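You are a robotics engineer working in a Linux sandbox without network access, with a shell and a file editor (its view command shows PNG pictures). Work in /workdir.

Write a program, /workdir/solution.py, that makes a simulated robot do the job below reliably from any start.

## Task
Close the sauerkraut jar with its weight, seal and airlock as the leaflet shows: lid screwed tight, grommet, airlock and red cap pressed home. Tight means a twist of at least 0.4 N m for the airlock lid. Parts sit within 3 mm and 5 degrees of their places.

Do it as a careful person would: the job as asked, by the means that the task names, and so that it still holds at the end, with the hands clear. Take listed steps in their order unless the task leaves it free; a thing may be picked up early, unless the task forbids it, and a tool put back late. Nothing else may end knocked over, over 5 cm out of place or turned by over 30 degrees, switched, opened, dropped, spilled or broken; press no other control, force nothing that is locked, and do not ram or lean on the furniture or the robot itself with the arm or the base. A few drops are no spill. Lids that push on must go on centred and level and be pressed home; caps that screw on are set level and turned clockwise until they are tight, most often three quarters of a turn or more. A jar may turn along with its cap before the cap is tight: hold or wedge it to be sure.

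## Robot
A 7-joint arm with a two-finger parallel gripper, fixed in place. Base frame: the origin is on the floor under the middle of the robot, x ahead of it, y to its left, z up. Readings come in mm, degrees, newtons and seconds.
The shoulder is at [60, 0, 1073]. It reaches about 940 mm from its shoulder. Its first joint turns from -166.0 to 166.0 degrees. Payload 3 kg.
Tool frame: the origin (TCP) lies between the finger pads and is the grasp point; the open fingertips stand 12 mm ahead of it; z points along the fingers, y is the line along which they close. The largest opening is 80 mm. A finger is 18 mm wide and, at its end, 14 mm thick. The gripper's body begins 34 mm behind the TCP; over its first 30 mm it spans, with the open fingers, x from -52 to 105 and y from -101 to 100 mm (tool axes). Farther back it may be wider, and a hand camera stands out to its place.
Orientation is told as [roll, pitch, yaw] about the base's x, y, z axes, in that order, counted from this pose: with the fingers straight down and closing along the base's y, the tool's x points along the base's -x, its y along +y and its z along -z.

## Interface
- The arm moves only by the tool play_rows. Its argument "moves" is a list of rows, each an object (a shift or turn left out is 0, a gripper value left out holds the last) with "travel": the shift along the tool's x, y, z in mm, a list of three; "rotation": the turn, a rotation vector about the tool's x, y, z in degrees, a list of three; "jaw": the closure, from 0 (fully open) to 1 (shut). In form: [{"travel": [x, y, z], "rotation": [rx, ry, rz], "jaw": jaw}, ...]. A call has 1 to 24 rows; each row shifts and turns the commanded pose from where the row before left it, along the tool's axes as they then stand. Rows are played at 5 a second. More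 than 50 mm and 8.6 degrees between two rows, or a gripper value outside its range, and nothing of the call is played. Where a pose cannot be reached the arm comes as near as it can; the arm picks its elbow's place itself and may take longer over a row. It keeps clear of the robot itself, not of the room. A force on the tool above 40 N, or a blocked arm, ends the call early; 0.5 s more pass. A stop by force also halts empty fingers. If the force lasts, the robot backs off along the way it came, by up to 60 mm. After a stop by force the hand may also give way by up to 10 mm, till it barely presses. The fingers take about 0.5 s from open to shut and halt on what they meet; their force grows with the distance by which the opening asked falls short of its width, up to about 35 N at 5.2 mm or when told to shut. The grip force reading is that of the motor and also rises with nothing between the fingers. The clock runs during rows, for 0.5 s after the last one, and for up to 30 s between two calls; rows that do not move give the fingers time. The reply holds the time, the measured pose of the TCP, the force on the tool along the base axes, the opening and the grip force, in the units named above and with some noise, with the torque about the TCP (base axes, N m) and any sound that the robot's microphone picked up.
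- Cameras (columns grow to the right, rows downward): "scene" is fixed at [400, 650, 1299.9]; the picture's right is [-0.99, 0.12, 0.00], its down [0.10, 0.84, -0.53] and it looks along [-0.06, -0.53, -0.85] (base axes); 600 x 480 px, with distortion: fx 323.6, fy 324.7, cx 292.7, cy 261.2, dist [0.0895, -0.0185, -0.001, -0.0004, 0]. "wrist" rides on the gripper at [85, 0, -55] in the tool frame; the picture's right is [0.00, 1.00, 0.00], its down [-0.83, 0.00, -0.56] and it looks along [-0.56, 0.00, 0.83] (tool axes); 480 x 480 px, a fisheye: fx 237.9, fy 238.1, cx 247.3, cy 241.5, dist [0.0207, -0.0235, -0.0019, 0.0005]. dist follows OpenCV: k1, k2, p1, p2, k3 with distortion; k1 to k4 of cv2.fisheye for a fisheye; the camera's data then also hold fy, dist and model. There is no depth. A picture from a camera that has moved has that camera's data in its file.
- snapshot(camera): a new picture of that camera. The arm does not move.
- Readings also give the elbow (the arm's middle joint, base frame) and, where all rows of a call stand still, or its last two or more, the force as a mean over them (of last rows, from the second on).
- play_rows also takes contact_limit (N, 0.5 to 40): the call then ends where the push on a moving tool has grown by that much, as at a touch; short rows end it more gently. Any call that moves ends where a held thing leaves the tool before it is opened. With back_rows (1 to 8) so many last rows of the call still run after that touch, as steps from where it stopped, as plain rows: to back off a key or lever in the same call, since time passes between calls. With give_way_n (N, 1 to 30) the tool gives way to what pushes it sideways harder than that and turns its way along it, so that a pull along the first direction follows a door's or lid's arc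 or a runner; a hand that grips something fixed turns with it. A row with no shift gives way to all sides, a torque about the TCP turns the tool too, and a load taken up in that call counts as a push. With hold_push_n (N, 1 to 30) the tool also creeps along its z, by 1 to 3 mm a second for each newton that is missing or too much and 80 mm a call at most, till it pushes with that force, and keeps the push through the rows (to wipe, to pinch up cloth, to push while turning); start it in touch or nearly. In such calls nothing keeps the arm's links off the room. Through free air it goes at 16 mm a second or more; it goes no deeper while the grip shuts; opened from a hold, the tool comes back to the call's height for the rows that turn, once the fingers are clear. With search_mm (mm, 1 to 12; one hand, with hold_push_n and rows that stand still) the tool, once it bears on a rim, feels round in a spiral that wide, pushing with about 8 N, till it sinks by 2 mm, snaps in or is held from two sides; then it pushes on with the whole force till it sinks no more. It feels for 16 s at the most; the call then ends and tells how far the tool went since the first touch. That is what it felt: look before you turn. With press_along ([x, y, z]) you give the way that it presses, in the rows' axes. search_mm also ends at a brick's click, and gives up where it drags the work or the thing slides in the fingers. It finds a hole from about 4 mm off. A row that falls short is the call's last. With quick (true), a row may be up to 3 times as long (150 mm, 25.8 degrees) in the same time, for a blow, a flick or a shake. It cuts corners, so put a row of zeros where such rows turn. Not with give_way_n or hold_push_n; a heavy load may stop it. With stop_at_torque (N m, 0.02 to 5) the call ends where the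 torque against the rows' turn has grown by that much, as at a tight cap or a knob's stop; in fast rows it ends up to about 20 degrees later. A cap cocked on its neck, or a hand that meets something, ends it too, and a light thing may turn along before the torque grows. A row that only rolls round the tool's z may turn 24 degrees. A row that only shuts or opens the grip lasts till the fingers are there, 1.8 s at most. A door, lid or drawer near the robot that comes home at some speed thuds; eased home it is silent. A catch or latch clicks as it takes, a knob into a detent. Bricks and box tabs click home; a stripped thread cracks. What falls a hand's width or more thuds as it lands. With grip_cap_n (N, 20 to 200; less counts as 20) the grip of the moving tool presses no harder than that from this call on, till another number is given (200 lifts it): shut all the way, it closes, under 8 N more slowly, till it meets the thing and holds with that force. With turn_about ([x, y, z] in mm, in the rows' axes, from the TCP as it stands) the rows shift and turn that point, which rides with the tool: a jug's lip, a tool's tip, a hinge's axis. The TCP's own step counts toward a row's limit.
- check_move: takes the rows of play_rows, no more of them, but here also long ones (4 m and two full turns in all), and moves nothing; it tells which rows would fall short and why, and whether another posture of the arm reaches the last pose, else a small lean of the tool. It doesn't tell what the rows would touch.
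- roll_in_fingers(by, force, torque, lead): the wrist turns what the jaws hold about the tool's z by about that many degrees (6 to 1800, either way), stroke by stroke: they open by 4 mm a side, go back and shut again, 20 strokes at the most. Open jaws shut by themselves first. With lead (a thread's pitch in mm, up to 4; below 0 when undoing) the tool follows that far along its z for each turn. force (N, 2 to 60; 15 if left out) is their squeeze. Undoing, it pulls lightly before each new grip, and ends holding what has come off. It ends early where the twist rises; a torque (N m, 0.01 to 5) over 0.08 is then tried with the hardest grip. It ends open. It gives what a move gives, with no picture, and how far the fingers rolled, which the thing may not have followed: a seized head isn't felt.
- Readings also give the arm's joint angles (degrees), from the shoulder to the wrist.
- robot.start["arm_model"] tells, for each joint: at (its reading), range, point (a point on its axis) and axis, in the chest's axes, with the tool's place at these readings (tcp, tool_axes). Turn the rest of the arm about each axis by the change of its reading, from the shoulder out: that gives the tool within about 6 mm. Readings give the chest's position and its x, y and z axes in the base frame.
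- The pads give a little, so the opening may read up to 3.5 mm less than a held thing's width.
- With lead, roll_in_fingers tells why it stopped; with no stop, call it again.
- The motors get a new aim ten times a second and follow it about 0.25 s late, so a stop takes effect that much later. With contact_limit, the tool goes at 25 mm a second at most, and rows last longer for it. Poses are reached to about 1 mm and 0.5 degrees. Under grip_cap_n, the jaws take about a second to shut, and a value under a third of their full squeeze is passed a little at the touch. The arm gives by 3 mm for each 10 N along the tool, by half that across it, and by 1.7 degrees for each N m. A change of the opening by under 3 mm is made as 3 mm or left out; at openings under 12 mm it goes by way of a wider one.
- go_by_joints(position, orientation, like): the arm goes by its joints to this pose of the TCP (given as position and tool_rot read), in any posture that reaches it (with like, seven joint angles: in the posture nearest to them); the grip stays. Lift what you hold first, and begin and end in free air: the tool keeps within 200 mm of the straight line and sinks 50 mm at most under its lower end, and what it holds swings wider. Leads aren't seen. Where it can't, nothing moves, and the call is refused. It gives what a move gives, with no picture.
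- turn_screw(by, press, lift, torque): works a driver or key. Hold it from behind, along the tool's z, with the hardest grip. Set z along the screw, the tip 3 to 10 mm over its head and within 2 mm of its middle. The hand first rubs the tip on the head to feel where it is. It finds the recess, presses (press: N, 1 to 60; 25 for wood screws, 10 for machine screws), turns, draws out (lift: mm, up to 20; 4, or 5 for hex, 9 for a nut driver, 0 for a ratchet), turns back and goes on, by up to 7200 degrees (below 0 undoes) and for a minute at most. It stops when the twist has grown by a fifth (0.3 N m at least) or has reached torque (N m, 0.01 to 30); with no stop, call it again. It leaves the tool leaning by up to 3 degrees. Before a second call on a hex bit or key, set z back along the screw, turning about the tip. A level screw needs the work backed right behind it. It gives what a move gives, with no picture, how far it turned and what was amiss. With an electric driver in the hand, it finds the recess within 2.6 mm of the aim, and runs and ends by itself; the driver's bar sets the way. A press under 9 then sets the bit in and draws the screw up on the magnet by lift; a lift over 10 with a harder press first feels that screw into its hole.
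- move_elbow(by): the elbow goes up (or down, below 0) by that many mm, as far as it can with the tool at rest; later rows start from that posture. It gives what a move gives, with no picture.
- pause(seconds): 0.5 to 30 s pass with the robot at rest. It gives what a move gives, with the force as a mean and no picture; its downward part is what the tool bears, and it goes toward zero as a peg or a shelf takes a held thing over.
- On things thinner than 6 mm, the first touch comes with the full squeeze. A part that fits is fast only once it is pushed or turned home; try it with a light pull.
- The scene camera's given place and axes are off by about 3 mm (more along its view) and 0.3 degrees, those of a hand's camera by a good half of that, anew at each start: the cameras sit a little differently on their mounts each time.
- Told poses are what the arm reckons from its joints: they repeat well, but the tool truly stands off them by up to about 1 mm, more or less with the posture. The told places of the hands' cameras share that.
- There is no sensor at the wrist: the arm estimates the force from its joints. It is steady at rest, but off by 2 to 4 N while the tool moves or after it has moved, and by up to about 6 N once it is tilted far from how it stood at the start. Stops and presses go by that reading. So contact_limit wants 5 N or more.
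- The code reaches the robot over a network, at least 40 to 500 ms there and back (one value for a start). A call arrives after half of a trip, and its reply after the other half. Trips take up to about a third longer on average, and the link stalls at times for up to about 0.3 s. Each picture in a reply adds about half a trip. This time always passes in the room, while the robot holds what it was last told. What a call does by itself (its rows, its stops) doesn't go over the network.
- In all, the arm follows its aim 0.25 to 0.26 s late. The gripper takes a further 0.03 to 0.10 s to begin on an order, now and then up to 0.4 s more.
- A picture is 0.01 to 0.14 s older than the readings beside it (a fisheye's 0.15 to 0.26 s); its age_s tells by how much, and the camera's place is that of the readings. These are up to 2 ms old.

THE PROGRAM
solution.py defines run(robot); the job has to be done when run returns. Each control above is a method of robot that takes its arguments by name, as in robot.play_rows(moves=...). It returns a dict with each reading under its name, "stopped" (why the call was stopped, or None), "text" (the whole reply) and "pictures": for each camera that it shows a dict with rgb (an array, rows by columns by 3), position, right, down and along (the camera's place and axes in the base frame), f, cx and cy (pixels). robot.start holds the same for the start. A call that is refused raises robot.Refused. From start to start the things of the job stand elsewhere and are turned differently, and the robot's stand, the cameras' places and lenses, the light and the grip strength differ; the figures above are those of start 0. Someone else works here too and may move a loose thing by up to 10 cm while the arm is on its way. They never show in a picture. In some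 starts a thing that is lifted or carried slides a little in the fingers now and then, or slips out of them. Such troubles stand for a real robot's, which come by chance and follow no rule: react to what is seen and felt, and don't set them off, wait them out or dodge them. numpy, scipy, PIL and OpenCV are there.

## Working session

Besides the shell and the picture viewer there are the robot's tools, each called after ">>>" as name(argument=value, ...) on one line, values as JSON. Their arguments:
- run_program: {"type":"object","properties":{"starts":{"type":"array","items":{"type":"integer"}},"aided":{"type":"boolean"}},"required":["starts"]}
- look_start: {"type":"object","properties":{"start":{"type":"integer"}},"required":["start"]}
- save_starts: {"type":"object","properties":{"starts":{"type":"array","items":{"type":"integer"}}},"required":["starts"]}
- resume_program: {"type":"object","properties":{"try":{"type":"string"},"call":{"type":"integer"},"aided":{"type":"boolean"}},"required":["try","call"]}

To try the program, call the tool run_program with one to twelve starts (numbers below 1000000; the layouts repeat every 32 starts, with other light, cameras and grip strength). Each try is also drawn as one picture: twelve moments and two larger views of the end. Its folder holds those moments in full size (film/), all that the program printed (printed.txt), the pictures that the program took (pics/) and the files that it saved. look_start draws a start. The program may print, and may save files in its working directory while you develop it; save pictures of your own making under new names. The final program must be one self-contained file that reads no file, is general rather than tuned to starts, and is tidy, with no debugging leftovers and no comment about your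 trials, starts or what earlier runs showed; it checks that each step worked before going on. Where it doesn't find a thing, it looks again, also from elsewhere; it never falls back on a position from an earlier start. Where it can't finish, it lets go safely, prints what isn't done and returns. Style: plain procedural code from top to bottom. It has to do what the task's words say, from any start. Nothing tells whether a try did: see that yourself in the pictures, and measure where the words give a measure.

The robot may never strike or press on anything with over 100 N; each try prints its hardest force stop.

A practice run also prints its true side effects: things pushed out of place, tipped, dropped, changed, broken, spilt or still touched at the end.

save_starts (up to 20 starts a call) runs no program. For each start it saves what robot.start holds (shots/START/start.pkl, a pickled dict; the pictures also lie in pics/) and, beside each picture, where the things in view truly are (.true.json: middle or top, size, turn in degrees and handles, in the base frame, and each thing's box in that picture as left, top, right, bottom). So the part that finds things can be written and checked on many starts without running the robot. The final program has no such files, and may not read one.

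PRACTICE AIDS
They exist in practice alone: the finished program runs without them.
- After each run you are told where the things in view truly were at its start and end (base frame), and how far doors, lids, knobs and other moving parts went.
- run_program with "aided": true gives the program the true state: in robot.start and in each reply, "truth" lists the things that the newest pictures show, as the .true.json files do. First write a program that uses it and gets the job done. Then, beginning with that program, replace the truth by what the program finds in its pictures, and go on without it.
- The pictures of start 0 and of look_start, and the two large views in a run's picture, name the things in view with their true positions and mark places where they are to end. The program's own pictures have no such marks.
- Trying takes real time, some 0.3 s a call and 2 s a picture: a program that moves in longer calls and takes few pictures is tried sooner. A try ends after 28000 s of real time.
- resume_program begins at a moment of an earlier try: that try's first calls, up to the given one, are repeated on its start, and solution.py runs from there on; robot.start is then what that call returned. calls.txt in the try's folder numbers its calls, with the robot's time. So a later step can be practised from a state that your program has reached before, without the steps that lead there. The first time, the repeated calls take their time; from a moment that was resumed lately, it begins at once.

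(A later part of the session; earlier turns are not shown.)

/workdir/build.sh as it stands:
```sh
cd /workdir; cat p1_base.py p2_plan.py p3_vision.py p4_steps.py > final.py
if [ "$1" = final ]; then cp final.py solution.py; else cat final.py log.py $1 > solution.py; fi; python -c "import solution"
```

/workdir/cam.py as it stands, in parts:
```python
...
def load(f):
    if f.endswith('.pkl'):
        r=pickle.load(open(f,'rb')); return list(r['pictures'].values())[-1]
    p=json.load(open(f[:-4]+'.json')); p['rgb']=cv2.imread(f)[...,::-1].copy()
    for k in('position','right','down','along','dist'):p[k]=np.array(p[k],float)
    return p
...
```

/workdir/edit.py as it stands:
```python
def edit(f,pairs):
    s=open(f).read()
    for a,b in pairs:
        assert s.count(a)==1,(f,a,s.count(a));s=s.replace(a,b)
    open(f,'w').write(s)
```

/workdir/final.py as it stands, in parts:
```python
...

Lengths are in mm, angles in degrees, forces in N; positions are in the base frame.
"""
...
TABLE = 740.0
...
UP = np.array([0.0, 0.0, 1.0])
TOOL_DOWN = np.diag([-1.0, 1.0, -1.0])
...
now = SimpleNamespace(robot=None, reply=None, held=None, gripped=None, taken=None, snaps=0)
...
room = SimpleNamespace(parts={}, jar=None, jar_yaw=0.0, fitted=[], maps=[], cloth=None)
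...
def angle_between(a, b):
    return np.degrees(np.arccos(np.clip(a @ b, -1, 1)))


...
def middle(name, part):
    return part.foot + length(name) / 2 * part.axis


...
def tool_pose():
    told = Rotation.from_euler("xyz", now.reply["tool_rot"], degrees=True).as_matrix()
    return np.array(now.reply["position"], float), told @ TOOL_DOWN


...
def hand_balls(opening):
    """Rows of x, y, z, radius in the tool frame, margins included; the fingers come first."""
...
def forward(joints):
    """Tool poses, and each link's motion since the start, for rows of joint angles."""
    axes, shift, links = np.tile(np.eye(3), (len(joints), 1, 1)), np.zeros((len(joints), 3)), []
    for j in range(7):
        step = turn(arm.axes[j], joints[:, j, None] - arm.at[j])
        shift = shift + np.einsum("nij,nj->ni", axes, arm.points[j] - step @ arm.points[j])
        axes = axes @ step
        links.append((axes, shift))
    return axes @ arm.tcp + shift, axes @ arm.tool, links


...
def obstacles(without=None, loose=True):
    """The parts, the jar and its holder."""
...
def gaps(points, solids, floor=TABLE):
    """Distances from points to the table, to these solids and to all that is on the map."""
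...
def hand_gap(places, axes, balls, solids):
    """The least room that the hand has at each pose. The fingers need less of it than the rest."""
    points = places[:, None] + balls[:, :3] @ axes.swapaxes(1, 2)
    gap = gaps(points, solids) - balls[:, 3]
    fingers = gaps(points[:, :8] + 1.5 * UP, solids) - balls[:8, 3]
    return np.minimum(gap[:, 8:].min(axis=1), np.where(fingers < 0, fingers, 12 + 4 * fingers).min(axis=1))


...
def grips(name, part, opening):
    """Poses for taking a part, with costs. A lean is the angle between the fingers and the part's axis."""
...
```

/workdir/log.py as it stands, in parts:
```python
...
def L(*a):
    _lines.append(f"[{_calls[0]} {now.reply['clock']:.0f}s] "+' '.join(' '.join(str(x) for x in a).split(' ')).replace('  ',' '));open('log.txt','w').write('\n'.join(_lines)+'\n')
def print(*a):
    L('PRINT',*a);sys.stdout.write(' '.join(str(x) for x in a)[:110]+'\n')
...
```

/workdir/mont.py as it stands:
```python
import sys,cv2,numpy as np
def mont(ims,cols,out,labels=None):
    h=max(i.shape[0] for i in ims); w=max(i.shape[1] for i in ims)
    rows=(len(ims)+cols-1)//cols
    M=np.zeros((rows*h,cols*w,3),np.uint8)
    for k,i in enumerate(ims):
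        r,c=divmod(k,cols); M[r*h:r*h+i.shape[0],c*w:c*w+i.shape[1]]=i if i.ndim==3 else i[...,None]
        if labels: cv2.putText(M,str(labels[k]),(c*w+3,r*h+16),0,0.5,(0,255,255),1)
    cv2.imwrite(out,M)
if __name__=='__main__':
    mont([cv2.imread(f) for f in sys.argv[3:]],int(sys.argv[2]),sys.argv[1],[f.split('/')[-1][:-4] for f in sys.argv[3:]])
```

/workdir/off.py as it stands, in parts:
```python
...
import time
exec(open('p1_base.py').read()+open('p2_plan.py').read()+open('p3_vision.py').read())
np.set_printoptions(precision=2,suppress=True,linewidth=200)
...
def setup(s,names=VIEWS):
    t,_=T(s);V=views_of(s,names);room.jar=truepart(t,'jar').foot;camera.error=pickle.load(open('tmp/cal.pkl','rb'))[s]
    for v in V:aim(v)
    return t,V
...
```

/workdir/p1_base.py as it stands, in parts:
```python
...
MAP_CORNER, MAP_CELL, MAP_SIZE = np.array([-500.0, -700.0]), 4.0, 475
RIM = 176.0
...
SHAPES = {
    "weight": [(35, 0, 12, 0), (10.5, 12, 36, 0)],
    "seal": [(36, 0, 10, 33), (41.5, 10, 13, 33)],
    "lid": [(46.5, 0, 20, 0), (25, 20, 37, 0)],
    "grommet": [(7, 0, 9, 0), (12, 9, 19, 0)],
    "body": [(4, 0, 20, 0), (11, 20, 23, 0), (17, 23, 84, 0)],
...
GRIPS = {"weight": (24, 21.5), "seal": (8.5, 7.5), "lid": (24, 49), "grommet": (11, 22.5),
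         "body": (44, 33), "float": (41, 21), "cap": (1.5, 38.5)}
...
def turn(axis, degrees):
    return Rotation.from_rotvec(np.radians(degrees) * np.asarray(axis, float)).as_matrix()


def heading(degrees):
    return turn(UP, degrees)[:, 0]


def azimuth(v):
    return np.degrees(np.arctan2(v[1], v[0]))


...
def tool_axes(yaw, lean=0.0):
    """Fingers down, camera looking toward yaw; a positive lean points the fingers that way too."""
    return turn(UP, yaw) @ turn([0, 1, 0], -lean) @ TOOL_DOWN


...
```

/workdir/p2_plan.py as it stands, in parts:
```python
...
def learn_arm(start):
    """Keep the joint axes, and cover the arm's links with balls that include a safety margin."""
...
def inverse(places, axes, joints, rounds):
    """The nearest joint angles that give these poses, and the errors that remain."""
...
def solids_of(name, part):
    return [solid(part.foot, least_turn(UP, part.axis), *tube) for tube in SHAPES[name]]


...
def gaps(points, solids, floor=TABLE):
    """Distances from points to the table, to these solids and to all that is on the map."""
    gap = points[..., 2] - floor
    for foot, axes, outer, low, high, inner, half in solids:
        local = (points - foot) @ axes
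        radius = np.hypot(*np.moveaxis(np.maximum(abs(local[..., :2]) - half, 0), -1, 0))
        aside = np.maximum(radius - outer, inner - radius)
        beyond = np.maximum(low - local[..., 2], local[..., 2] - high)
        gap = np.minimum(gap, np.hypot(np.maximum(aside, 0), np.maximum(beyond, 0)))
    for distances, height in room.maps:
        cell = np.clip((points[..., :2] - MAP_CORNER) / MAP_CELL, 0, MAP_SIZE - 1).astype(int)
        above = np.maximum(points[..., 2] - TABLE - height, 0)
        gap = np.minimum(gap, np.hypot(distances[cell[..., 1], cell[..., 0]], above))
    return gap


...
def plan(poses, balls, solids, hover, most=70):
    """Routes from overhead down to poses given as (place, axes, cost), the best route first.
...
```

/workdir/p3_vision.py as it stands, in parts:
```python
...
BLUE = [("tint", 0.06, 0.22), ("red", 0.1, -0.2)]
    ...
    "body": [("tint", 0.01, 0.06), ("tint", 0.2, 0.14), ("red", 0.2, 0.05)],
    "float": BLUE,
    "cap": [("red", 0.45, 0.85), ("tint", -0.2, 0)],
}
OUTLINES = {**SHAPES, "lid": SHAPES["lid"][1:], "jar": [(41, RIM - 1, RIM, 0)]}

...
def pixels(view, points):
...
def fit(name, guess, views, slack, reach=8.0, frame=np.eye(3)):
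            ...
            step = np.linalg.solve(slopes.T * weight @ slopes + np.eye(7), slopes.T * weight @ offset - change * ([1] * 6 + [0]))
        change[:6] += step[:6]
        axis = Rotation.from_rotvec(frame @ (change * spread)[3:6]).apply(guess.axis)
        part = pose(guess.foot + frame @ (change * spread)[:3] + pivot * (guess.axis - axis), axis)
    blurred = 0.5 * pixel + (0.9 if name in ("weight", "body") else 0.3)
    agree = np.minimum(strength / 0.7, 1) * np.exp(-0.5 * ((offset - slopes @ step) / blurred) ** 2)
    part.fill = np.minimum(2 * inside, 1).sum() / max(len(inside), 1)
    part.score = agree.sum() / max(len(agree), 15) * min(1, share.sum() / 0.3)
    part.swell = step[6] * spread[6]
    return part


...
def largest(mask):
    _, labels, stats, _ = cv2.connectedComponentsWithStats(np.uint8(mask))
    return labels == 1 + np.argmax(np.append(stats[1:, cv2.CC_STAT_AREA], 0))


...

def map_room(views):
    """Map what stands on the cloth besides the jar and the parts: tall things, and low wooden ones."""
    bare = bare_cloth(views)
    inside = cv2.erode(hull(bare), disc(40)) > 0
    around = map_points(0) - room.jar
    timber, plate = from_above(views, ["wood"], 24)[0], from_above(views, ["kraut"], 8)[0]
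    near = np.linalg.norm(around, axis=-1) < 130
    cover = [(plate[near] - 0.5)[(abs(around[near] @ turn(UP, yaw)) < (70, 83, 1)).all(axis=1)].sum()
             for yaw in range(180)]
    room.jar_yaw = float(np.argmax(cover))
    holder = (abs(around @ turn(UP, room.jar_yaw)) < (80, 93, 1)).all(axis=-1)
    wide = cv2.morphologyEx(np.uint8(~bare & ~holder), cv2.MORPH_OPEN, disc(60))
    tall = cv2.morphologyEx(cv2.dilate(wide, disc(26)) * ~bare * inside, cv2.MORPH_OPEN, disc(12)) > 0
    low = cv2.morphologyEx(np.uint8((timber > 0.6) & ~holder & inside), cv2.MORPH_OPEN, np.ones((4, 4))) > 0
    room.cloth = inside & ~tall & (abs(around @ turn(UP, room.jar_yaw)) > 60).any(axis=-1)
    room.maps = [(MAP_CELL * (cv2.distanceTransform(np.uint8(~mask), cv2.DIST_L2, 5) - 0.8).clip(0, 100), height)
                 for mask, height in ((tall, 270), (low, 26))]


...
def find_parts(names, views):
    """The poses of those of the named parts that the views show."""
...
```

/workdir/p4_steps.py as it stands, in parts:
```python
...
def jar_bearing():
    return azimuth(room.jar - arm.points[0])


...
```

View /workdir/tmp/a.png

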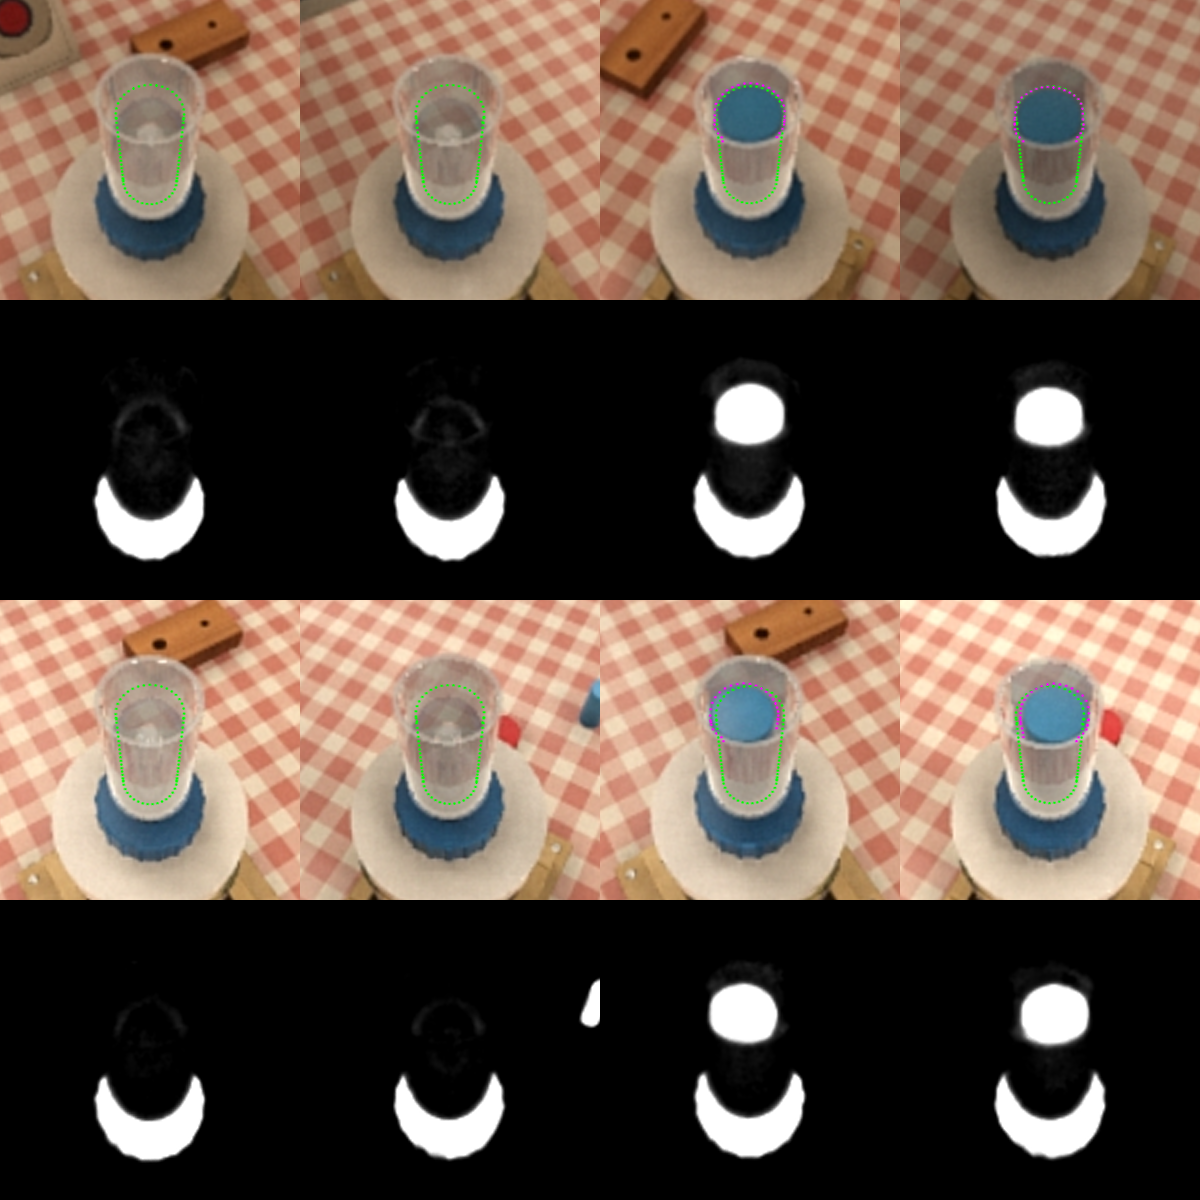

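```bash
cd /workdir; cat > offp.py <<'E'
# offline planning harness
import pickle,time,sys
exec(open('final.py').read())
np.set_printoptions(precision=1,suppress=True,linewidth=200)
def state(f):
    st,maps,cloth,T,armv,j=pickle.load(open(f,'rb'))
    vars(camera).update(st['camera']);vars(room).update(st['room']);room.maps=maps;room.cloth=cloth;vars(arm).update(armv);vars(now).update(st['now'])
    p,a,_=forward(np.array([j],float))
    now.reply={'joint angles':j,'position':p[0],'tool_rot':Rotation.from_matrix(a[0]@TOOL_DOWN).as_euler('xyz',degrees=True)}
    return T
def mapimg(T=None,c=None,w=700,scale=1.3):
    c=room.jar[:2] if c is None else c
    n=int(w*scale);x,y=np.meshgrid(np.arange(n)/scale-w/2,np.arange(n)/scale-w/2)
    P=np.dstack([c[0]-y,c[1]-x,0*x+TABLE+5]);img=np.full((n,n,3),255,np.uint8)
    for h,col in((5,(200,200,200)),(20,(150,200,230)),(35,(120,120,120)),(100,(40,40,40))):
        P[...,2]=TABLE+h;img[gaps(P,obstacles(),floor=-np.inf)<0.5]=col
    for k,p in room.parts.items():
        for q,r in((p.foot,2),(middle(k,p),4)):cv2.circle(img,(int((c[1]-q[1]+w/2)*scale),int((c[0]-q[0]+w/2)*scale)),r,(0,0,255),-1)
        cv2.putText(img,k,(int((c[1]-q[1]+w/2)*scale)+8,int((c[0]-q[0]+w/2)*scale)),0,.5,(255,0,0))
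    return img
E
cat > t32.py <<'E'
from offp import *
T=state('runs/026_start103/s345.pkl')
b=room.parts['body'];print(b.foot,b.axis,room.jar)
for op in(51,40):
    g=grips('body',b,op);pl,ax,c=(np.array(x) for x in zip(*g));gap=hand_gap(pl,ax,hand_balls(op),obstacles('body'))
    for k in np.argsort(-gap)[:8]:print(op,pl[k],'slant',angle_between(ax[k][:,2],-UP).round(),'x',ax[k][:,0],gap[k].round(1))
cv2.imwrite('tmp/a.png',mapimg())
E
python t32.py
```

```text
[742.9 181.9 757.1] [0.1 1.  0. ] [594.4 200.1 740. ]
51 [746.4 236.3 764.4] slant 17.0 x [ 0.1  1.  -0.1] -10.9
51 [746.4 237.6 765.2] slant 21.0 x [ 0.1  1.  -0.2] -11.4
51 [746.4 237.6 765.2] slant 21.0 x [-0.1 -1.   0.2] -11.4
51 [746.6 239.6 766.1] slant 33.0 x [ 0.2  0.9 -0.5] -11.4
51 [746.6 239.6 766.1] slant 33.0 x [-0.2 -0.9  0.5] -11.4
51 [746.6 240.3 766.2] slant 40.0 x [-0.2 -0.8  0.6] -12.2
51 [746.6 240.3 766.2] slant 40.0 x [ 0.2  0.8 -0.6] -12.2
51 [746.5 238.7 765.8] slant 27.0 x [ 0.2  0.9 -0.4] -12.7
40 [746.6 239.6 764.7] slant 33.0 x [ 0.2  0.9 -0.5] -12.1
40 [746.6 239.6 764.7] slant 33.0 x [-0.2 -0.9  0.5] -12.1
40 [746.6 240.3 764.8] slant 40.0 x [-0.2 -0.8  0.6] -12.2
40 [746.6 240.3 764.8] slant 40.0 x [ 0.2  0.8 -0.6] -12.2
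40 [746.4 236.3 762.9] slant 17.0 x [ 0.1  1.  -0.1] -12.3
40 [746.4 237.6 763.7] slant 21.0 x [ 0.1  1.  -0.2] -12.8
40 [746.4 237.6 763.7] slant 21.0 x [-0.1 -1.   0.2] -12.8
40 [746.5 238.7 764.3] slant 27.0 x [ 0.2  0.9 -0.4] -14.0
```

View /workdir/tmp/a.png

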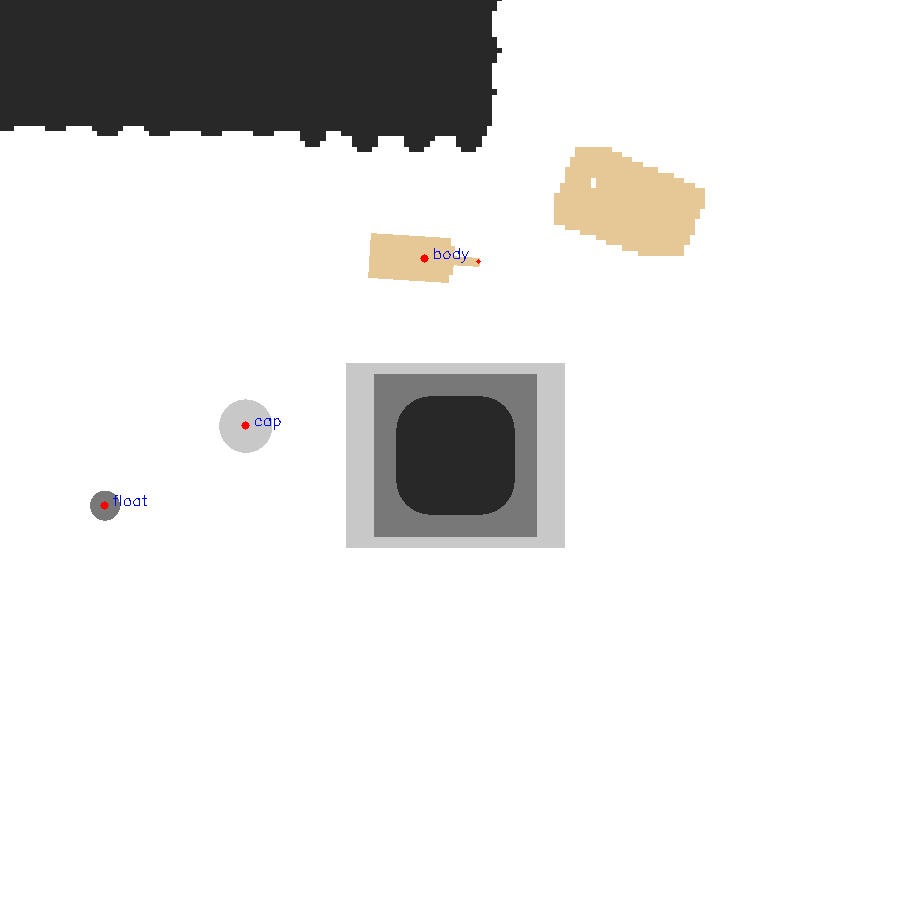

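```bash
cd /workdir; ls runs/026_start103/film | head -20; ls runs/026_start103/pics | head -5
```

```text
00_0s.png
01_27s.png
02_73s.png
03_102s.png
04_131s.png
05_167s.png
06_233s.png
07_291s.png
08_362s.png
09_449s.png
10_617s.png
11_699s.png
000_scene.json
000_scene.png
000_wrist.json
000_wrist.png
007_wrist.json
```

```bash
cd /workdir; python - <<'E'
import cv2,pickle,numpy as np
a=cv2.imread('runs/026_start103/film/10_617s.png')
b=pickle.load(open('runs/026_start103/v052.pkl','rb'))['pictures']['wrist']['rgb'][...,::-1]
c=pickle.load(open('runs/026_start103/v053.pkl','rb'))['pictures']['wrist']['rgb'][...,::-1]
print(a.shape)
a=cv2.resize(a,(int(a.shape[1]*480/a.shape[0]),480))
cv2.imwrite('tmp/a.png',np.hstack([a,b,c]))
E
```

```text
(400, 640, 3)
```

View /workdir/tmp/a.png

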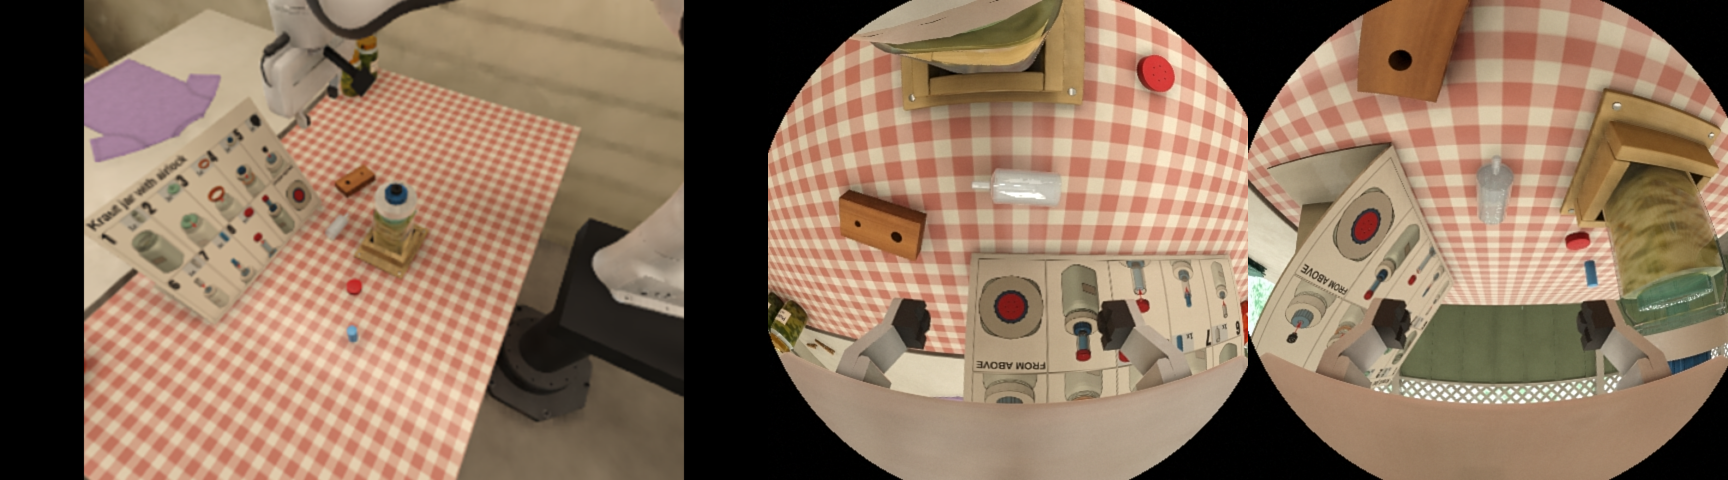

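```bash
cd /workdir; cat data.py; cat t10.py; python - <<'E'
from data import *
t,_=T(103)
for k,v in t.items():print(k,{a:b for a,b in v.items() if a not in('box',)})
E
```

```text
import glob,pickle,numpy as np,cv2
from cam import *
DIRS={int(d.split('start')[1]):d for d in glob.glob('runs/01[567]_start1*')}
VIEWS='sw0 sw1 sw2 sw3 s0 s1 j0 j1 j2 j3 jt'.split()
def shot(s,v): return pickle.load(open(f'{DIRS[s]}/{v}.pkl','rb'))
def pic(s,v): return shot(s,v)['pictures']['wrist']
def T(s): return pickle.load(open(f'{DIRS[s]}/T.pkl','rb'))
from off import *
import sys
ims=[]
for s in range(int(sys.argv[1]),int(sys.argv[2])):
    t,V=setup(s);J=room.jar;room.jar=None;t0=time.time();j=find_jar(V[:4]);room.jar=J;t1=time.time()
    map_room(V[:10]);t2=time.time();F=find_parts(list(SHAPES),V[:10]);t3=time.time()
    o=f'{s} jar {np.linalg.norm(j-J):.0f} yaw {(room.jar_yaw-t["jar"]["yaw"])%180-90:.0f} |'
    for n in SHAPES:
        if n not in F:o+=f' {n} MISSING';continue
        tp=truepart(t,n);d=np.linalg.norm((middle(n,F[n])-t[n]['centre'])[:2]);a=angle_between(tp.axis,F[n].axis)
        o+=f' {n[:2]} {d:.1f}'+(f'/{a:.0f}deg' if a>1 else '')+f' ({F[n].score:.2f})'
    print(o,f'{t1-t0:.1f} {t2-t1:.1f} {t3-t2:.1f}')
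    im=np.dstack([room.cloth*80,(room.maps[0][0]==0)*200,(room.maps[1][0]==0)*255]).astype(np.uint8)
    c=lambda p:((np.array(p[:2])-MAP_CORNER)/4*16-8)
    x=t['block'];R=turn(UP,x['yaw']);cv2.polylines(im,[np.int32([c(x['centre']+R@[a*55,b_*28,0]) for a,b_ in((1,1),(1,-1),(-1,-1),(-1,1))])],True,(255,255,255),1,8,4)
    k=np.int32((J[:2]-MAP_CORNER)/4);ims.append(im[k[1]-110:k[1]+110,k[0]-80:k[0]+140])
mont(ims,8,f'tmp/m{sys.argv[1]}.png')
weight {'name': 'glass pickling weight', 'centre': [488.0, 362.0, 758.0], 'size': [70.0, 70.0, 36.0], 'yaw': -52.0, 'tilt': 0, 'foot_top_z': [740.0, 776.0]}
seal {'name': 'jar seal', 'centre': [725.0, 331.0, 746.0], 'size': [83.0, 83.0, 13.0], 'yaw': -151.0, 'tilt': 0, 'foot_top_z': [740.0, 753.0]}
float {'name': 'airlock float', 'centre': [556.0, 469.0, 765.0], 'size': [22.0, 22.0, 50.0], 'yaw': 106.0, 'tilt': 0, 'foot_top_z': [740.0, 790.0]}
lid {'name': 'airlock lid', 'centre': [602.0, -20.0, 758.0], 'size': [93.0, 93.0, 37.0], 'yaw': -36.0, 'tilt': 0, 'foot_top_z': [740.0, 777.0]}
grommet {'name': 'rubber grommet', 'centre': [840.0, 68.0, 749.0], 'size': [24.0, 23.0, 19.0], 'yaw': -86.0, 'tilt': 0, 'foot_top_z': [740.0, 759.0]}
body {'name': 'airlock body', 'centre': [746.0, 223.0, 757.0], 'size': [34.0, 34.0, 84.0], 'yaw': -94.0, 'tilt': 90, 'foot_top_z': [740.0, 774.0]}
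cap {'name': 'airlock cap', 'centre': [617.0, 361.0, 746.0], 'size': [40.0, 40.0, 13.0], 'yaw': -1.0, 'tilt': 0, 'foot_top_z': [740.0, 753.0]}
jar {'name': 'sauerkraut jar', 'centre': [595.0, 200.0, 832.0], 'size': [88.0, 88.0, 168.0], 'yaw': -90.0, 'tilt': 0, 'foot_top_z': [748.0, 916.0]}
block {'name': 'drying block', 'centre': [790.0, 61.0, 752.0], 'size': [110.0, 56.0, 24.0], 'yaw': -110.0, 'tilt': 0, 'foot_top_z': [740.0, 764.0]}
leaflet {'name': 'airlock leaflet', 'centre': [936.0, 379.0, 873.0], 'size': [420.0, 193.0, 265.0], 'yaw': -91.0, 'tilt': 0, 'foot_top_z': [740.0, 1005.0]}
```

```bash
cd /workdir; cat > t33.py <<'E'
from off import *
ims=[]
for s in (103,108,114):
  t,V=setup(s);L=t['leaflet'];R=turn(UP,L['yaw']);c=np.array(L['centre'])*[1,1,0]
  print(s,L['size'],L['yaw'],t['jar']['yaw'],t['jar']['centre'],L['centre'])
  for v in (V[1],V[2],V[4],V[5]):
    im=v.picture['rgb'][...,::-1].copy()
    for back,col in((100,(0,0,255)),(140,(0,255,0)),(180,(255,0,0))):
      P=[c+R@[a*210,-96.5+b*back,0]+(740+b*265)*UP for a,b in((1,0),(1,1),(-1,1),(-1,0),(1,0))]
      P=np.concatenate([np.linspace(p,q,30) for p,q in zip(P,P[1:])])
      for q in pixels(v,P[None])[0]:cv2.circle(im,tuple(q.astype(int)),1,col,-1)
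    ims.append(im)
cv2.imwrite('tmp/a.png',np.vstack([np.hstack(ims[i:i+4]) for i in (0,4)]))
E
python t33.py
```

```text
103 [420.0, 193.0, 265.0] -91.0 -90.0 [595.0, 200.0, 832.0] [936.0, 379.0, 873.0]
108 [420.0, 193.0, 265.0] -92.0 -90.0 [595.0, 50.0, 832.0] [980.0, 141.0, 873.0]
114 [420.0, 193.0, 265.0] -86.0 -90.0 [645.0, 0.0, 832.0] [1022.0, 108.0, 873.0]
```

View /workdir/tmp/a.png

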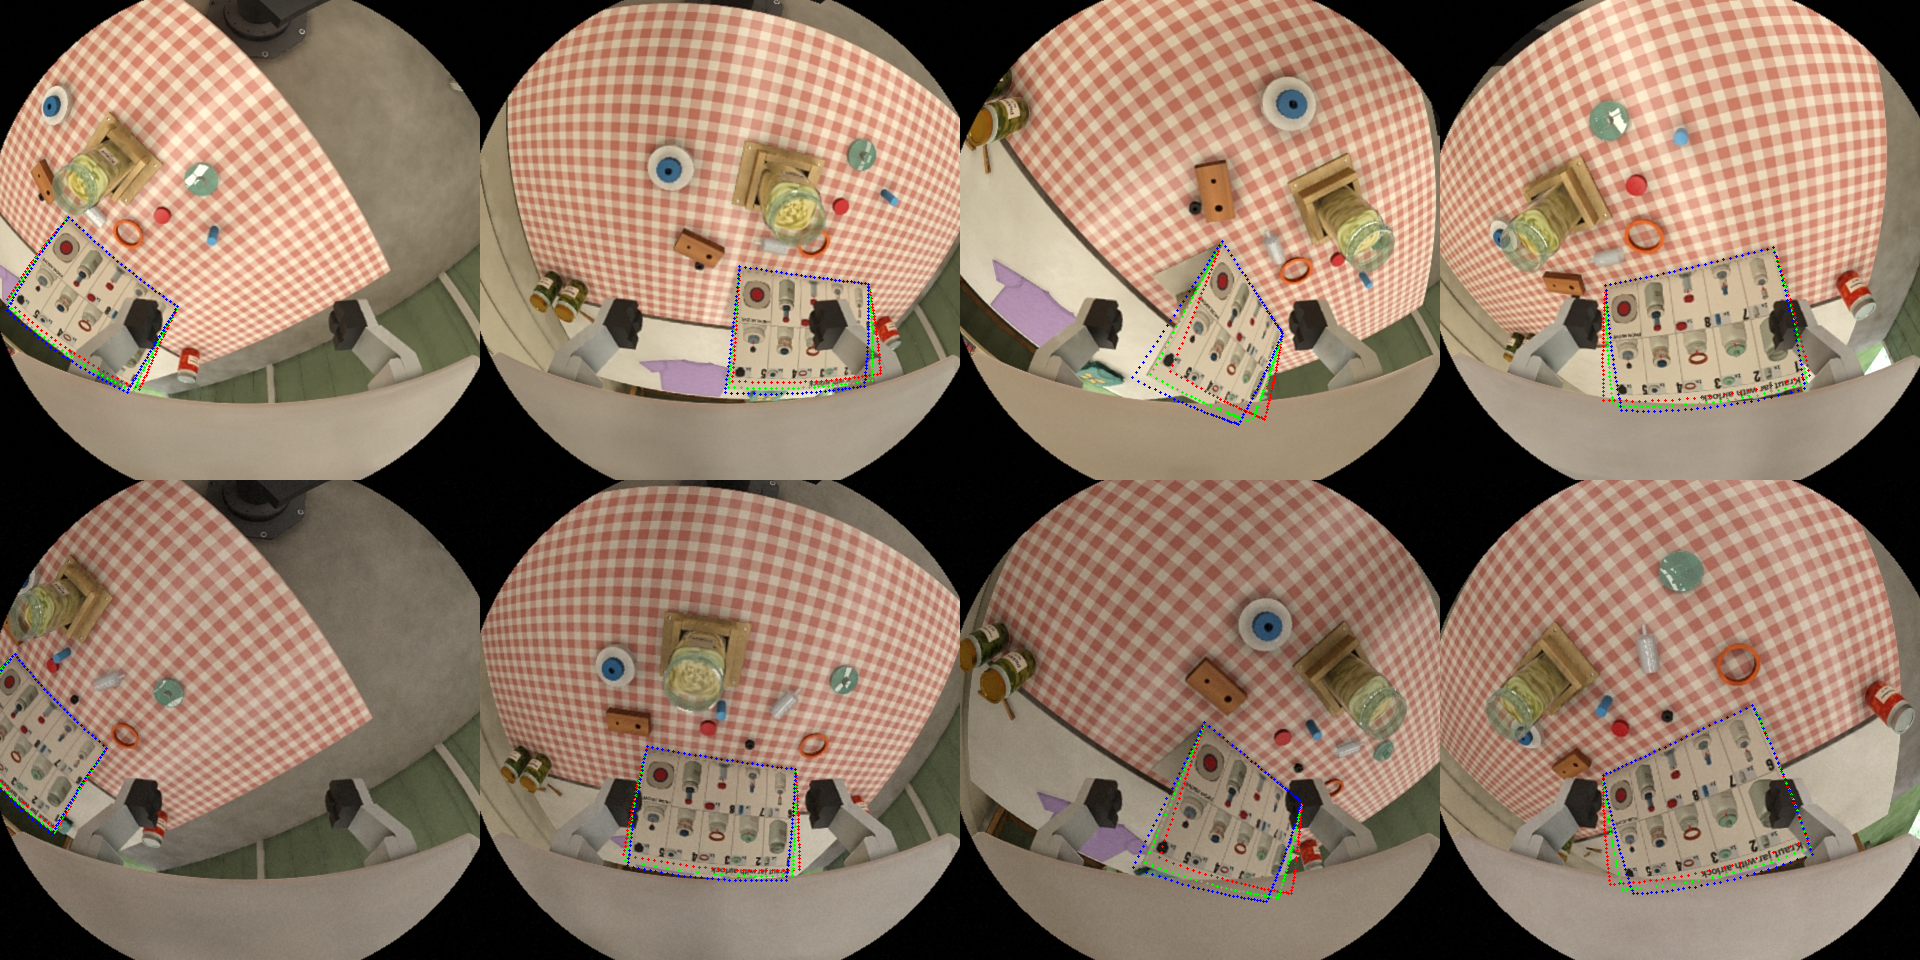

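```bash
cd /workdir; python - <<'E'
from edit import edit
edit('p3_vision.py',[('''    room.maps = [(MAP_CELL * (cv2.distanceTransform(np.uint8(~mask), cv2.DIST_L2, 5) - 0.8).clip(0, 100), height)
                 for mask, height in ((tall, 270), (low, 26))]
''','''    room.maps = [(distance_map(tall), 270, 0.45 * back_direction(tall)), (distance_map(low), 26, 0 * UP)]
'''),
('''def map_room(views):
    """Map what stands on the cloth besides the jar and the parts: tall things, and low wooden ones."""
''','''def distance_map(mask):
    return MAP_CELL * (cv2.distanceTransform(np.uint8(~mask), cv2.DIST_L2, 5) - 0.8).clip(0, 100)


def back_direction(mask):
    """The way across a long patch of the map that leads away from the jar."""
    if not mask.any():
        return 0 * UP
    centre, (along, across), angle = cv2.minAreaRect(cv2.findNonZero(np.uint8(largest(mask))))
    way = heading(angle + 90 * (along > across))
    return way * np.sign(way[:2] @ (MAP_CORNER + MAP_CELL * np.array(centre) - room.jar[:2]))


def map_room(views):
    """Map what else stands on the cloth: the tall leaflet, which leans back, and the low wooden block."""
'''),
('''    part.swell = step[6] * spread[6]
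''',''),
('''    "float": BLUE,
''','''    "float": BLUE,
    "float's top": BLUE,
'''),
('''OUTLINES = {**SHAPES, "lid": SHAPES["lid"][1:], "jar": [(41, RIM - 1, RIM, 0)]}''',
'''OUTLINES = {**SHAPES, "lid": SHAPES["lid"][1:], "float's top": [(11, 49, 50, 0)], "jar": [(41, RIM - 1, RIM, 0)]}''')])
edit('p2_plan.py',[('''    for distances, height in room.maps:
        cell = np.clip((points[..., :2] - MAP_CORNER) / MAP_CELL, 0, MAP_SIZE - 1).astype(int)
        above = np.maximum(points[..., 2] - TABLE - height, 0)
        gap = np.minimum(gap, np.hypot(distances[cell[..., 1], cell[..., 0]], above))
''','''    for distances, height, lean in room.maps:
        level = np.minimum(points[..., 2:] - TABLE, height)
        cell = np.clip(((points - level * lean)[..., :2] - MAP_CORNER) / MAP_CELL, 0, MAP_SIZE - 1).astype(int)
        aside = distances[cell[..., 1], cell[..., 0]] / np.sqrt(1 + lean @ lean)
        gap = np.minimum(gap, np.hypot(aside, points[..., 2] - TABLE - level[..., 0]))
''')])
E
sh build.sh
cat > t34.py <<'E'
# cache maps of all layouts
from off import *
import sys
out={}
for s in range(int(sys.argv[1]),int(sys.argv[2])):
    t,V=setup(s);map_room(V[:10]);F=find_parts(list(SHAPES),V[:10])
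    print(s,s%32,'lean dir err',round((azimuth(room.maps[0][2])-t['leaflet']['yaw']-90+180)%360-180,1),flush=True)
    pickle.dump((dict(vars(room)),F,t,pickle.load(open(glob.glob(f'shots/{s%32}/start.pkl')[0],'rb'))),open(f'tmp/lay{s%32}.pkl','wb'))
E
export OMP_NUM_THREADS=1; (python t34.py 100 116 > tmp/o1 &  python t34.py 116 132 > tmp/o2; wait); cat tmp/o1 tmp/o2 | awk '{printf "%s:%s ",$2,$6}'
```

```text
4:-3.0 5:3.7 6:0.5 7:1.0 8:3.0 9:-0.0 10:1.2 20:0.0 21:-3.0 22:-5.0 23:4.0 24:3.0 25:0.1 26:-0.0 27:1.1 28:-3.2 29:1.0 30:-5.0 31:-3.0 0:-0.5 1:-0.3 2:-1.0 3:-9.0 Traceback (most recent call last):
  File "/workdir/t34.py", line 7, in <module>
    print(s,s%32,'lean dir err',round((azimuth(room.maps[0][2])-t['leaflet']['yaw']-90+180)%360-180,1),flush=True)
                                                                ~^^^^^^^^^^^
KeyError: 'leaflet'
```

```bash
cd /workdir; sed -i "s/t\['leaflet'\]\['yaw'\]/t.get('leaflet',t['jar'])['yaw']/" t34.py; export OMP_NUM_THREADS=1; (python t34.py 107 111 > tmp/o1 &  python t34.py 111 116 > tmp/o2; wait); cat tmp/o1 tmp/o2 | awk '{printf "%s:%s ",$2,$6}'
cat > t35.py <<'E'
from offp import *
def layout(k):
    r,F,t,st=pickle.load(open(f'tmp/lay{k}.pkl','rb'));vars(room).update(r);room.parts=dict(F);room.fitted=[]
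    learn_arm(st);now.reply=st
    j,e=inverse((room.jar+360*UP)[None],tool_axes(jar_bearing()+90)[None],np.array([[jar_bearing(),10,0,110,0,60,-60.]]),40)
    p,a,_=forward(j);now.reply={'joint angles':j[0],'position':p[0],'tool_rot':Rotation.from_matrix(a[0]@TOOL_DOWN).as_euler('xyz',degrees=True)}
    return t
def routes_for(n,part):
    for spare in (18,7):
        op=GRIPS[n][1]+spare;r=plan(grips(n,part,op),hand_balls(op),obstacles(n),45)
        if r:break
    return r,spare
if __name__=='__main__':
  for k in range(int(sys.argv[1]),int(sys.argv[2])):
    t=layout(k);o=f'{k:2}'
    for n in SHAPES:
        r,spare=routes_for(n,room.parts[n])
        o+=f' | {n[:2]} '+(f'{r[0].gap:3.0f} {angle_between(r[0].axes[:,2],-UP):2.0f}{"*" if spare<18 else " "}' if r else ' NONE  ')
        room.fitted.append(n);room.parts.pop(n)
    print(o,flush=True)
E
(python t35.py 0 16 > tmp/o1 &  python t35.py 16 32 > tmp/o2; wait); echo; cat tmp/o1 tmp/o2
```

```text
11:1.2 12:1.0 13:-4.0 14:-2.0 15:2.2 16:2.0 17:1.0 18:-4.0 19:1.0 
 0 | we  21  0  | se  39  0  | li  64  0  | gr  NONE   | bo  NONE   | fl  83  0  | ca  24  0 
 1 | we  60  8  | se  42  0  | li  36  8  | gr  20  8  | bo   4 37  | fl  81  0  | ca  24  0 
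 2 | we  66  0  | se  17  8  | li  NONE   | gr  NONE   | bo  26 15  | fl  35  0  | ca  24  0 
 3 | we  67  0  | se  50  0  | li  49  0  | gr  44  0  | bo  12 22  | fl  12 30  | ca  24  0 
 4 | we  38  0  | se  49  0  | li  64  0  | gr  23 15  | bo  33  8  | fl  31  0  | ca   9 15 
 5 | we  56  0  | se  44  8  | li  25  8  | gr  33  0  | bo  20 15  | fl  55  0  | ca  24  0 
 6 | we  53  0  | se  32  0  | li  53  0  | gr  NONE   | bo  22 15  | fl  81  0  | ca  24  0 
 7 | we  61  0  | se  35  0  | li  62  0  | gr  NONE   | bo   4 23  | fl  80  0  | ca  22  0 
 8 | we  17  0  | se  34  0  | li  23  0  | gr  11  8  | bo  18  8  | fl  66  0  | ca  24  0 
 9 | we  36  0  | se  46  0  | li  37  0  | gr  22  8  | bo  25 15  | fl  14 15  | ca  24  0 
10 | we  65  0  | se  28  0  | li  64  0  | gr  NONE   | bo  25 15  | fl  31  0  | ca  24  0 
11 | we  49  0  | se  15  0  | li  58  0  | gr  33  0  | bo  22 15  | fl  70  0  | ca  21  0 
12 | we  51  0  | se  41  0  | li  35  8  | gr  34  0  | bo  29 23  | fl  24 15  | ca  26  8 
13 | we  56  0  | se  28  0  | li  20  8  | gr  42  0  | bo  25 15  | fl  77  0  | ca  24  0 
14 | we  65  0  | se  50  0  | li  NONE   | gr  15 15  | bo  17 17  | fl  27  0  | ca  27  8 
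15 | we  55  0  | se  50  0  | li  63  0  | gr   9 23  | bo   4 47  | fl  83  0  | ca  24  0 
16 | we  20  0  | se  36  0  | li  29  0  | gr  23  8  | bo  22 15  | fl  54 15  | ca  24  0 
17 | we  37  0  | se  33  0  | li  55  0  | gr  17 22  | bo  NONE   | fl  38  0  | ca  26  0 
18 | we  66  0  | se  49  0  | li  20  0  | gr  43  0  | bo  14 15  | fl  66  0  | ca  24  0 
19 | we  40  0  | se  33  8  | li  65  0  | gr  32  0  | bo  12 40  | fl  44  0  | ca  24  0 
20 | we  59  0  | se  40  0  | li  43  0  | gr  NONE   | bo  18  0  | fl  77  0  | ca  27  8 
21 | we  56  0  | se  51  0  | li  61  0  | gr   9 24  | bo  17 17  | fl  14 23  | ca  19  0 
22 | we  33  0  | se  26  0  | li  17  8  | gr   5 24  | bo  10 30  | fl  21  0  | ca  24  0 
23 | we  30  8  | se  49  0  | li  34  0  | gr  16  8  | bo   1 15  | fl  82  0  | ca  24  0 
24 | we  36  0  | se  46  0  | li  32  8  | gr  16  0  | bo  20 27  | fl  81  0  | ca  24  0 
25 | we  31  8  | se  41  0  | li  63  0  | gr  20  0  | bo  15 15  | fl  82  0  | ca  24  0 
26 | we  49  0  | se  37  0  | li  44  0  | gr  13  8  | bo  27 15  | fl  34  0  | ca  24  0 
27 | we  64  0  | se  36  0  | li  63  0  | gr   8  0  | bo  25 15  | fl  27  0  | ca  15 15 
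28 | we  38  0  | se  20  0  | li  50  0  | gr  29 15  | bo  10 15  | fl  83  0  | ca  24  0 
29 | we  46  0  | se  12  0  | li  28  0  | gr  25  8  | bo  NONE   | fl  28  0  | ca  24  0 
30 | we  46  0  | se  38  0  | li  32  8  | gr  31  0  | bo  16 15* | fl  82  0  | ca  NONE  
31 | we  52  0  | se  26  0  | li  19  0  | gr   4 22  | bo   3 15  | fl  72  0  | ca  24  0 
```

```bash
cd /workdir; cat > t36.py <<'E'
from t35 import *
def why(place,axes,op,n):
    b=hand_balls(op);P=place+b[:,:3]@axes.T;P[:8]+=1.5*UP;out=[]
    maps=room.maps
    for lab,sol,mp in [(k,solids_of(k,p),[]) for k,p in room.parts.items() if k!=n]+[('jar',obstacles(n,False),[]),('leaflet',[],maps[:1]),('block',[],maps[1:]),('table',[],[])]:
        room.maps=mp;g=gaps(P,sol,floor=TABLE if lab=='table' else -1e9)-b[:,3];out.append((g.min().round(1),lab,b[g.argmin()].tolist()))
    room.maps=maps
    return sorted(out)[:2]
def diag(n,t):
    p=room.parts[n];print(' ',n,'est',middle(n,p),p.axis,'true',t[n]['centre'],t[n]['tilt'],t[n]['yaw'])
    op=GRIPS[n][1]+7;g=grips(n,p,op)
    if not g:print('   no grips');return
    pl,ax,c=(np.array(x) for x in zip(*g));gap=hand_gap(pl,ax,hand_balls(op),obstacles(n));k=gap.argmax()
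    print('   n',len(g),'free',(gap>0).sum(),'best',gap[k].round(1),'slant',angle_between(ax[k][:,2],-UP).round(),why(pl[k],ax[k],op,n))
if __name__=='__main__':
  ims=[]
  for k,names in((0,['grommet','body']),(2,['lid','grommet']),(6,['grommet']),(7,['grommet']),(10,['grommet']),(14,['lid']),(17,['body']),(20,['grommet']),(29,['body']),(30,['cap'])):
    t=layout(k);print(k)
    im=mapimg(w=760,scale=.5);cv2.putText(im,str(k),(5,370),0,1,(0,0,255),2);ims.append(im)
    for n in SHAPES:
        if n in names:diag(n,t)
        room.fitted.append(n);room.parts.pop(n)
  cv2.imwrite('tmp/a.png',np.vstack([np.hstack(ims[:5]),np.hstack(ims[5:])]))
E
python t36.py
```

```text
0
  grommet est [721.  192.1 749. ] [0. 0. 1.] true [722.0, 192.0, 749.0] 0 -58.0
   n 264 free 1 best 6.2 slant 30.0 [(np.float64(1.4), 'jar', [-3.0, 21.75, 5.0, 7.0]), (np.float64(6.2), 'table', [93.0, 0.0, -65.0, 29.0])]
  body est [736.5 291.7 759.2] [-0.6 -0.8  0.2] true [736.0, 291.0, 760.0] 81 50.0
   n 44 free 1 best 1.5 slant 15.0 [(np.float64(1.5), 'jar', [-40.0, -14.0, -80.0, 17.0]), (np.float64(5.0), 'table', [-3.0, 27.0, 5.0, 7.0])]
2
  lid est [868.  325.4 757.7] [0. 0. 1.] true [868.0, 325.0, 758.0] 0 -138.0
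   n 216 free 213 best 64.8 slant 8.0 [(np.float64(25.4), 'table', [-3.0, -35.0, 5.0, 7.0]), (np.float64(74.8), 'block', [0.0, 81.0, -54.0, 25.0])]
  grommet est [599.8 580.5 749.9] [-0.8  0.2  0.5] true [601.0, 581.0, 750.0] 57 -46.0
   n 24 free 0 best -36.0 slant 24.0 [(np.float64(-36.0), 'leaflet', [0.0, 70.0, -76.0, 36.0]), (np.float64(6.0), 'table', [3.0, -21.75, 5.0, 7.0])]
6
  grommet est [611.8  25.5 756.4] [-0.  0.  1.] true [612.0, 27.0, 757.0] 0 90.0
   n 264 free 0 best -1.7 slant 28.0 [(np.float64(-1.7), 'jar', [-3.0, -21.75, 5.0, 7.0]), (np.float64(17.6), 'table', [93.0, 0.0, -65.0, 29.0])]
7
  grommet est [ 992.1 -421.5  751.3] [-0.5  0.7  0.5] true [840.0, 68.0, 749.0] 0 -86.0
   n 24 free 0 best -17.8 slant 24.0 [(np.float64(-17.8), 'leaflet', [0.0, 70.0, -76.0, 36.0]), (np.float64(6.0), 'table', [3.0, -21.75, 5.0, 7.0])]
10
  grommet est [641.4 597.9 750.6] [-0.7 -0.4  0.5] true [638.0, 597.0, 749.0] 0 37.0
   n 24 free 0 best -4.6 slant 24.0 [(np.float64(-4.6), 'block', [-3.0, -21.75, 5.0, 7.0]), (np.float64(6.0), 'table', [3.0, 21.75, 5.0, 7.0])]
14
  lid est [363.9 793.8 757.7] [0. 0. 1.] true [362.0, 796.0, 758.0] 0 176.0
   n 216 free 121 best 47.6 slant 8.0 [(np.float64(25.5), 'table', [3.0, -35.0, 5.0, 7.0]), (np.float64(47.6), 'jar', [-40.0, 14.0, -80.0, 17.0])]
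17
  body est [683.   48.7 757. ] [ 0. -1.  0.] true [683.0, 50.0, 757.0] 90 93.0
   n 36 free 0 best -5.4 slant 45.0 [(np.float64(-5.4), 'jar', [3.0, -27.0, 5.0, 7.0]), (np.float64(4.2), 'block', [0.0, 81.0, -54.0, 25.0])]
20
  grommet est [ 987.8 -467.5  750.9] [-0.6  0.6  0.5] true [739.0, 77.0, 749.0] 0 -50.0
   n 24 free 0 best -2.4 slant 45.0 [(np.float64(-2.4), 'leaflet', [0.0, -81.0, -54.0, 25.0]), (np.float64(6.5), 'table', [-3.0, 21.75, 5.0, 7.0])]
29
  body est [681.9 425.2 756.8] [ 0.8 -0.7  0. ] true [684.0, 426.0, 757.0] 90 139.0
   n 36 free 0 best -5.1 slant 40.0 [(np.float64(-5.1), 'block', [-3.0, 27.0, 5.0, 7.0]), (np.float64(6.7), 'table', [-3.0, -27.0, 5.0, 7.0])]
30
  cap est [818.6 436.3 745.8] [0. 0. 1.] true [818.0, 433.0, 746.0] 0 -175.0
   n 216 free 184 best 31.1 slant 23.0 [(np.float64(4.8), 'table', [-3.0, -29.75, 5.0, 7.0]), (np.float64(38.5), 'leaflet', [0.0, -81.0, -54.0, 25.0])]
```

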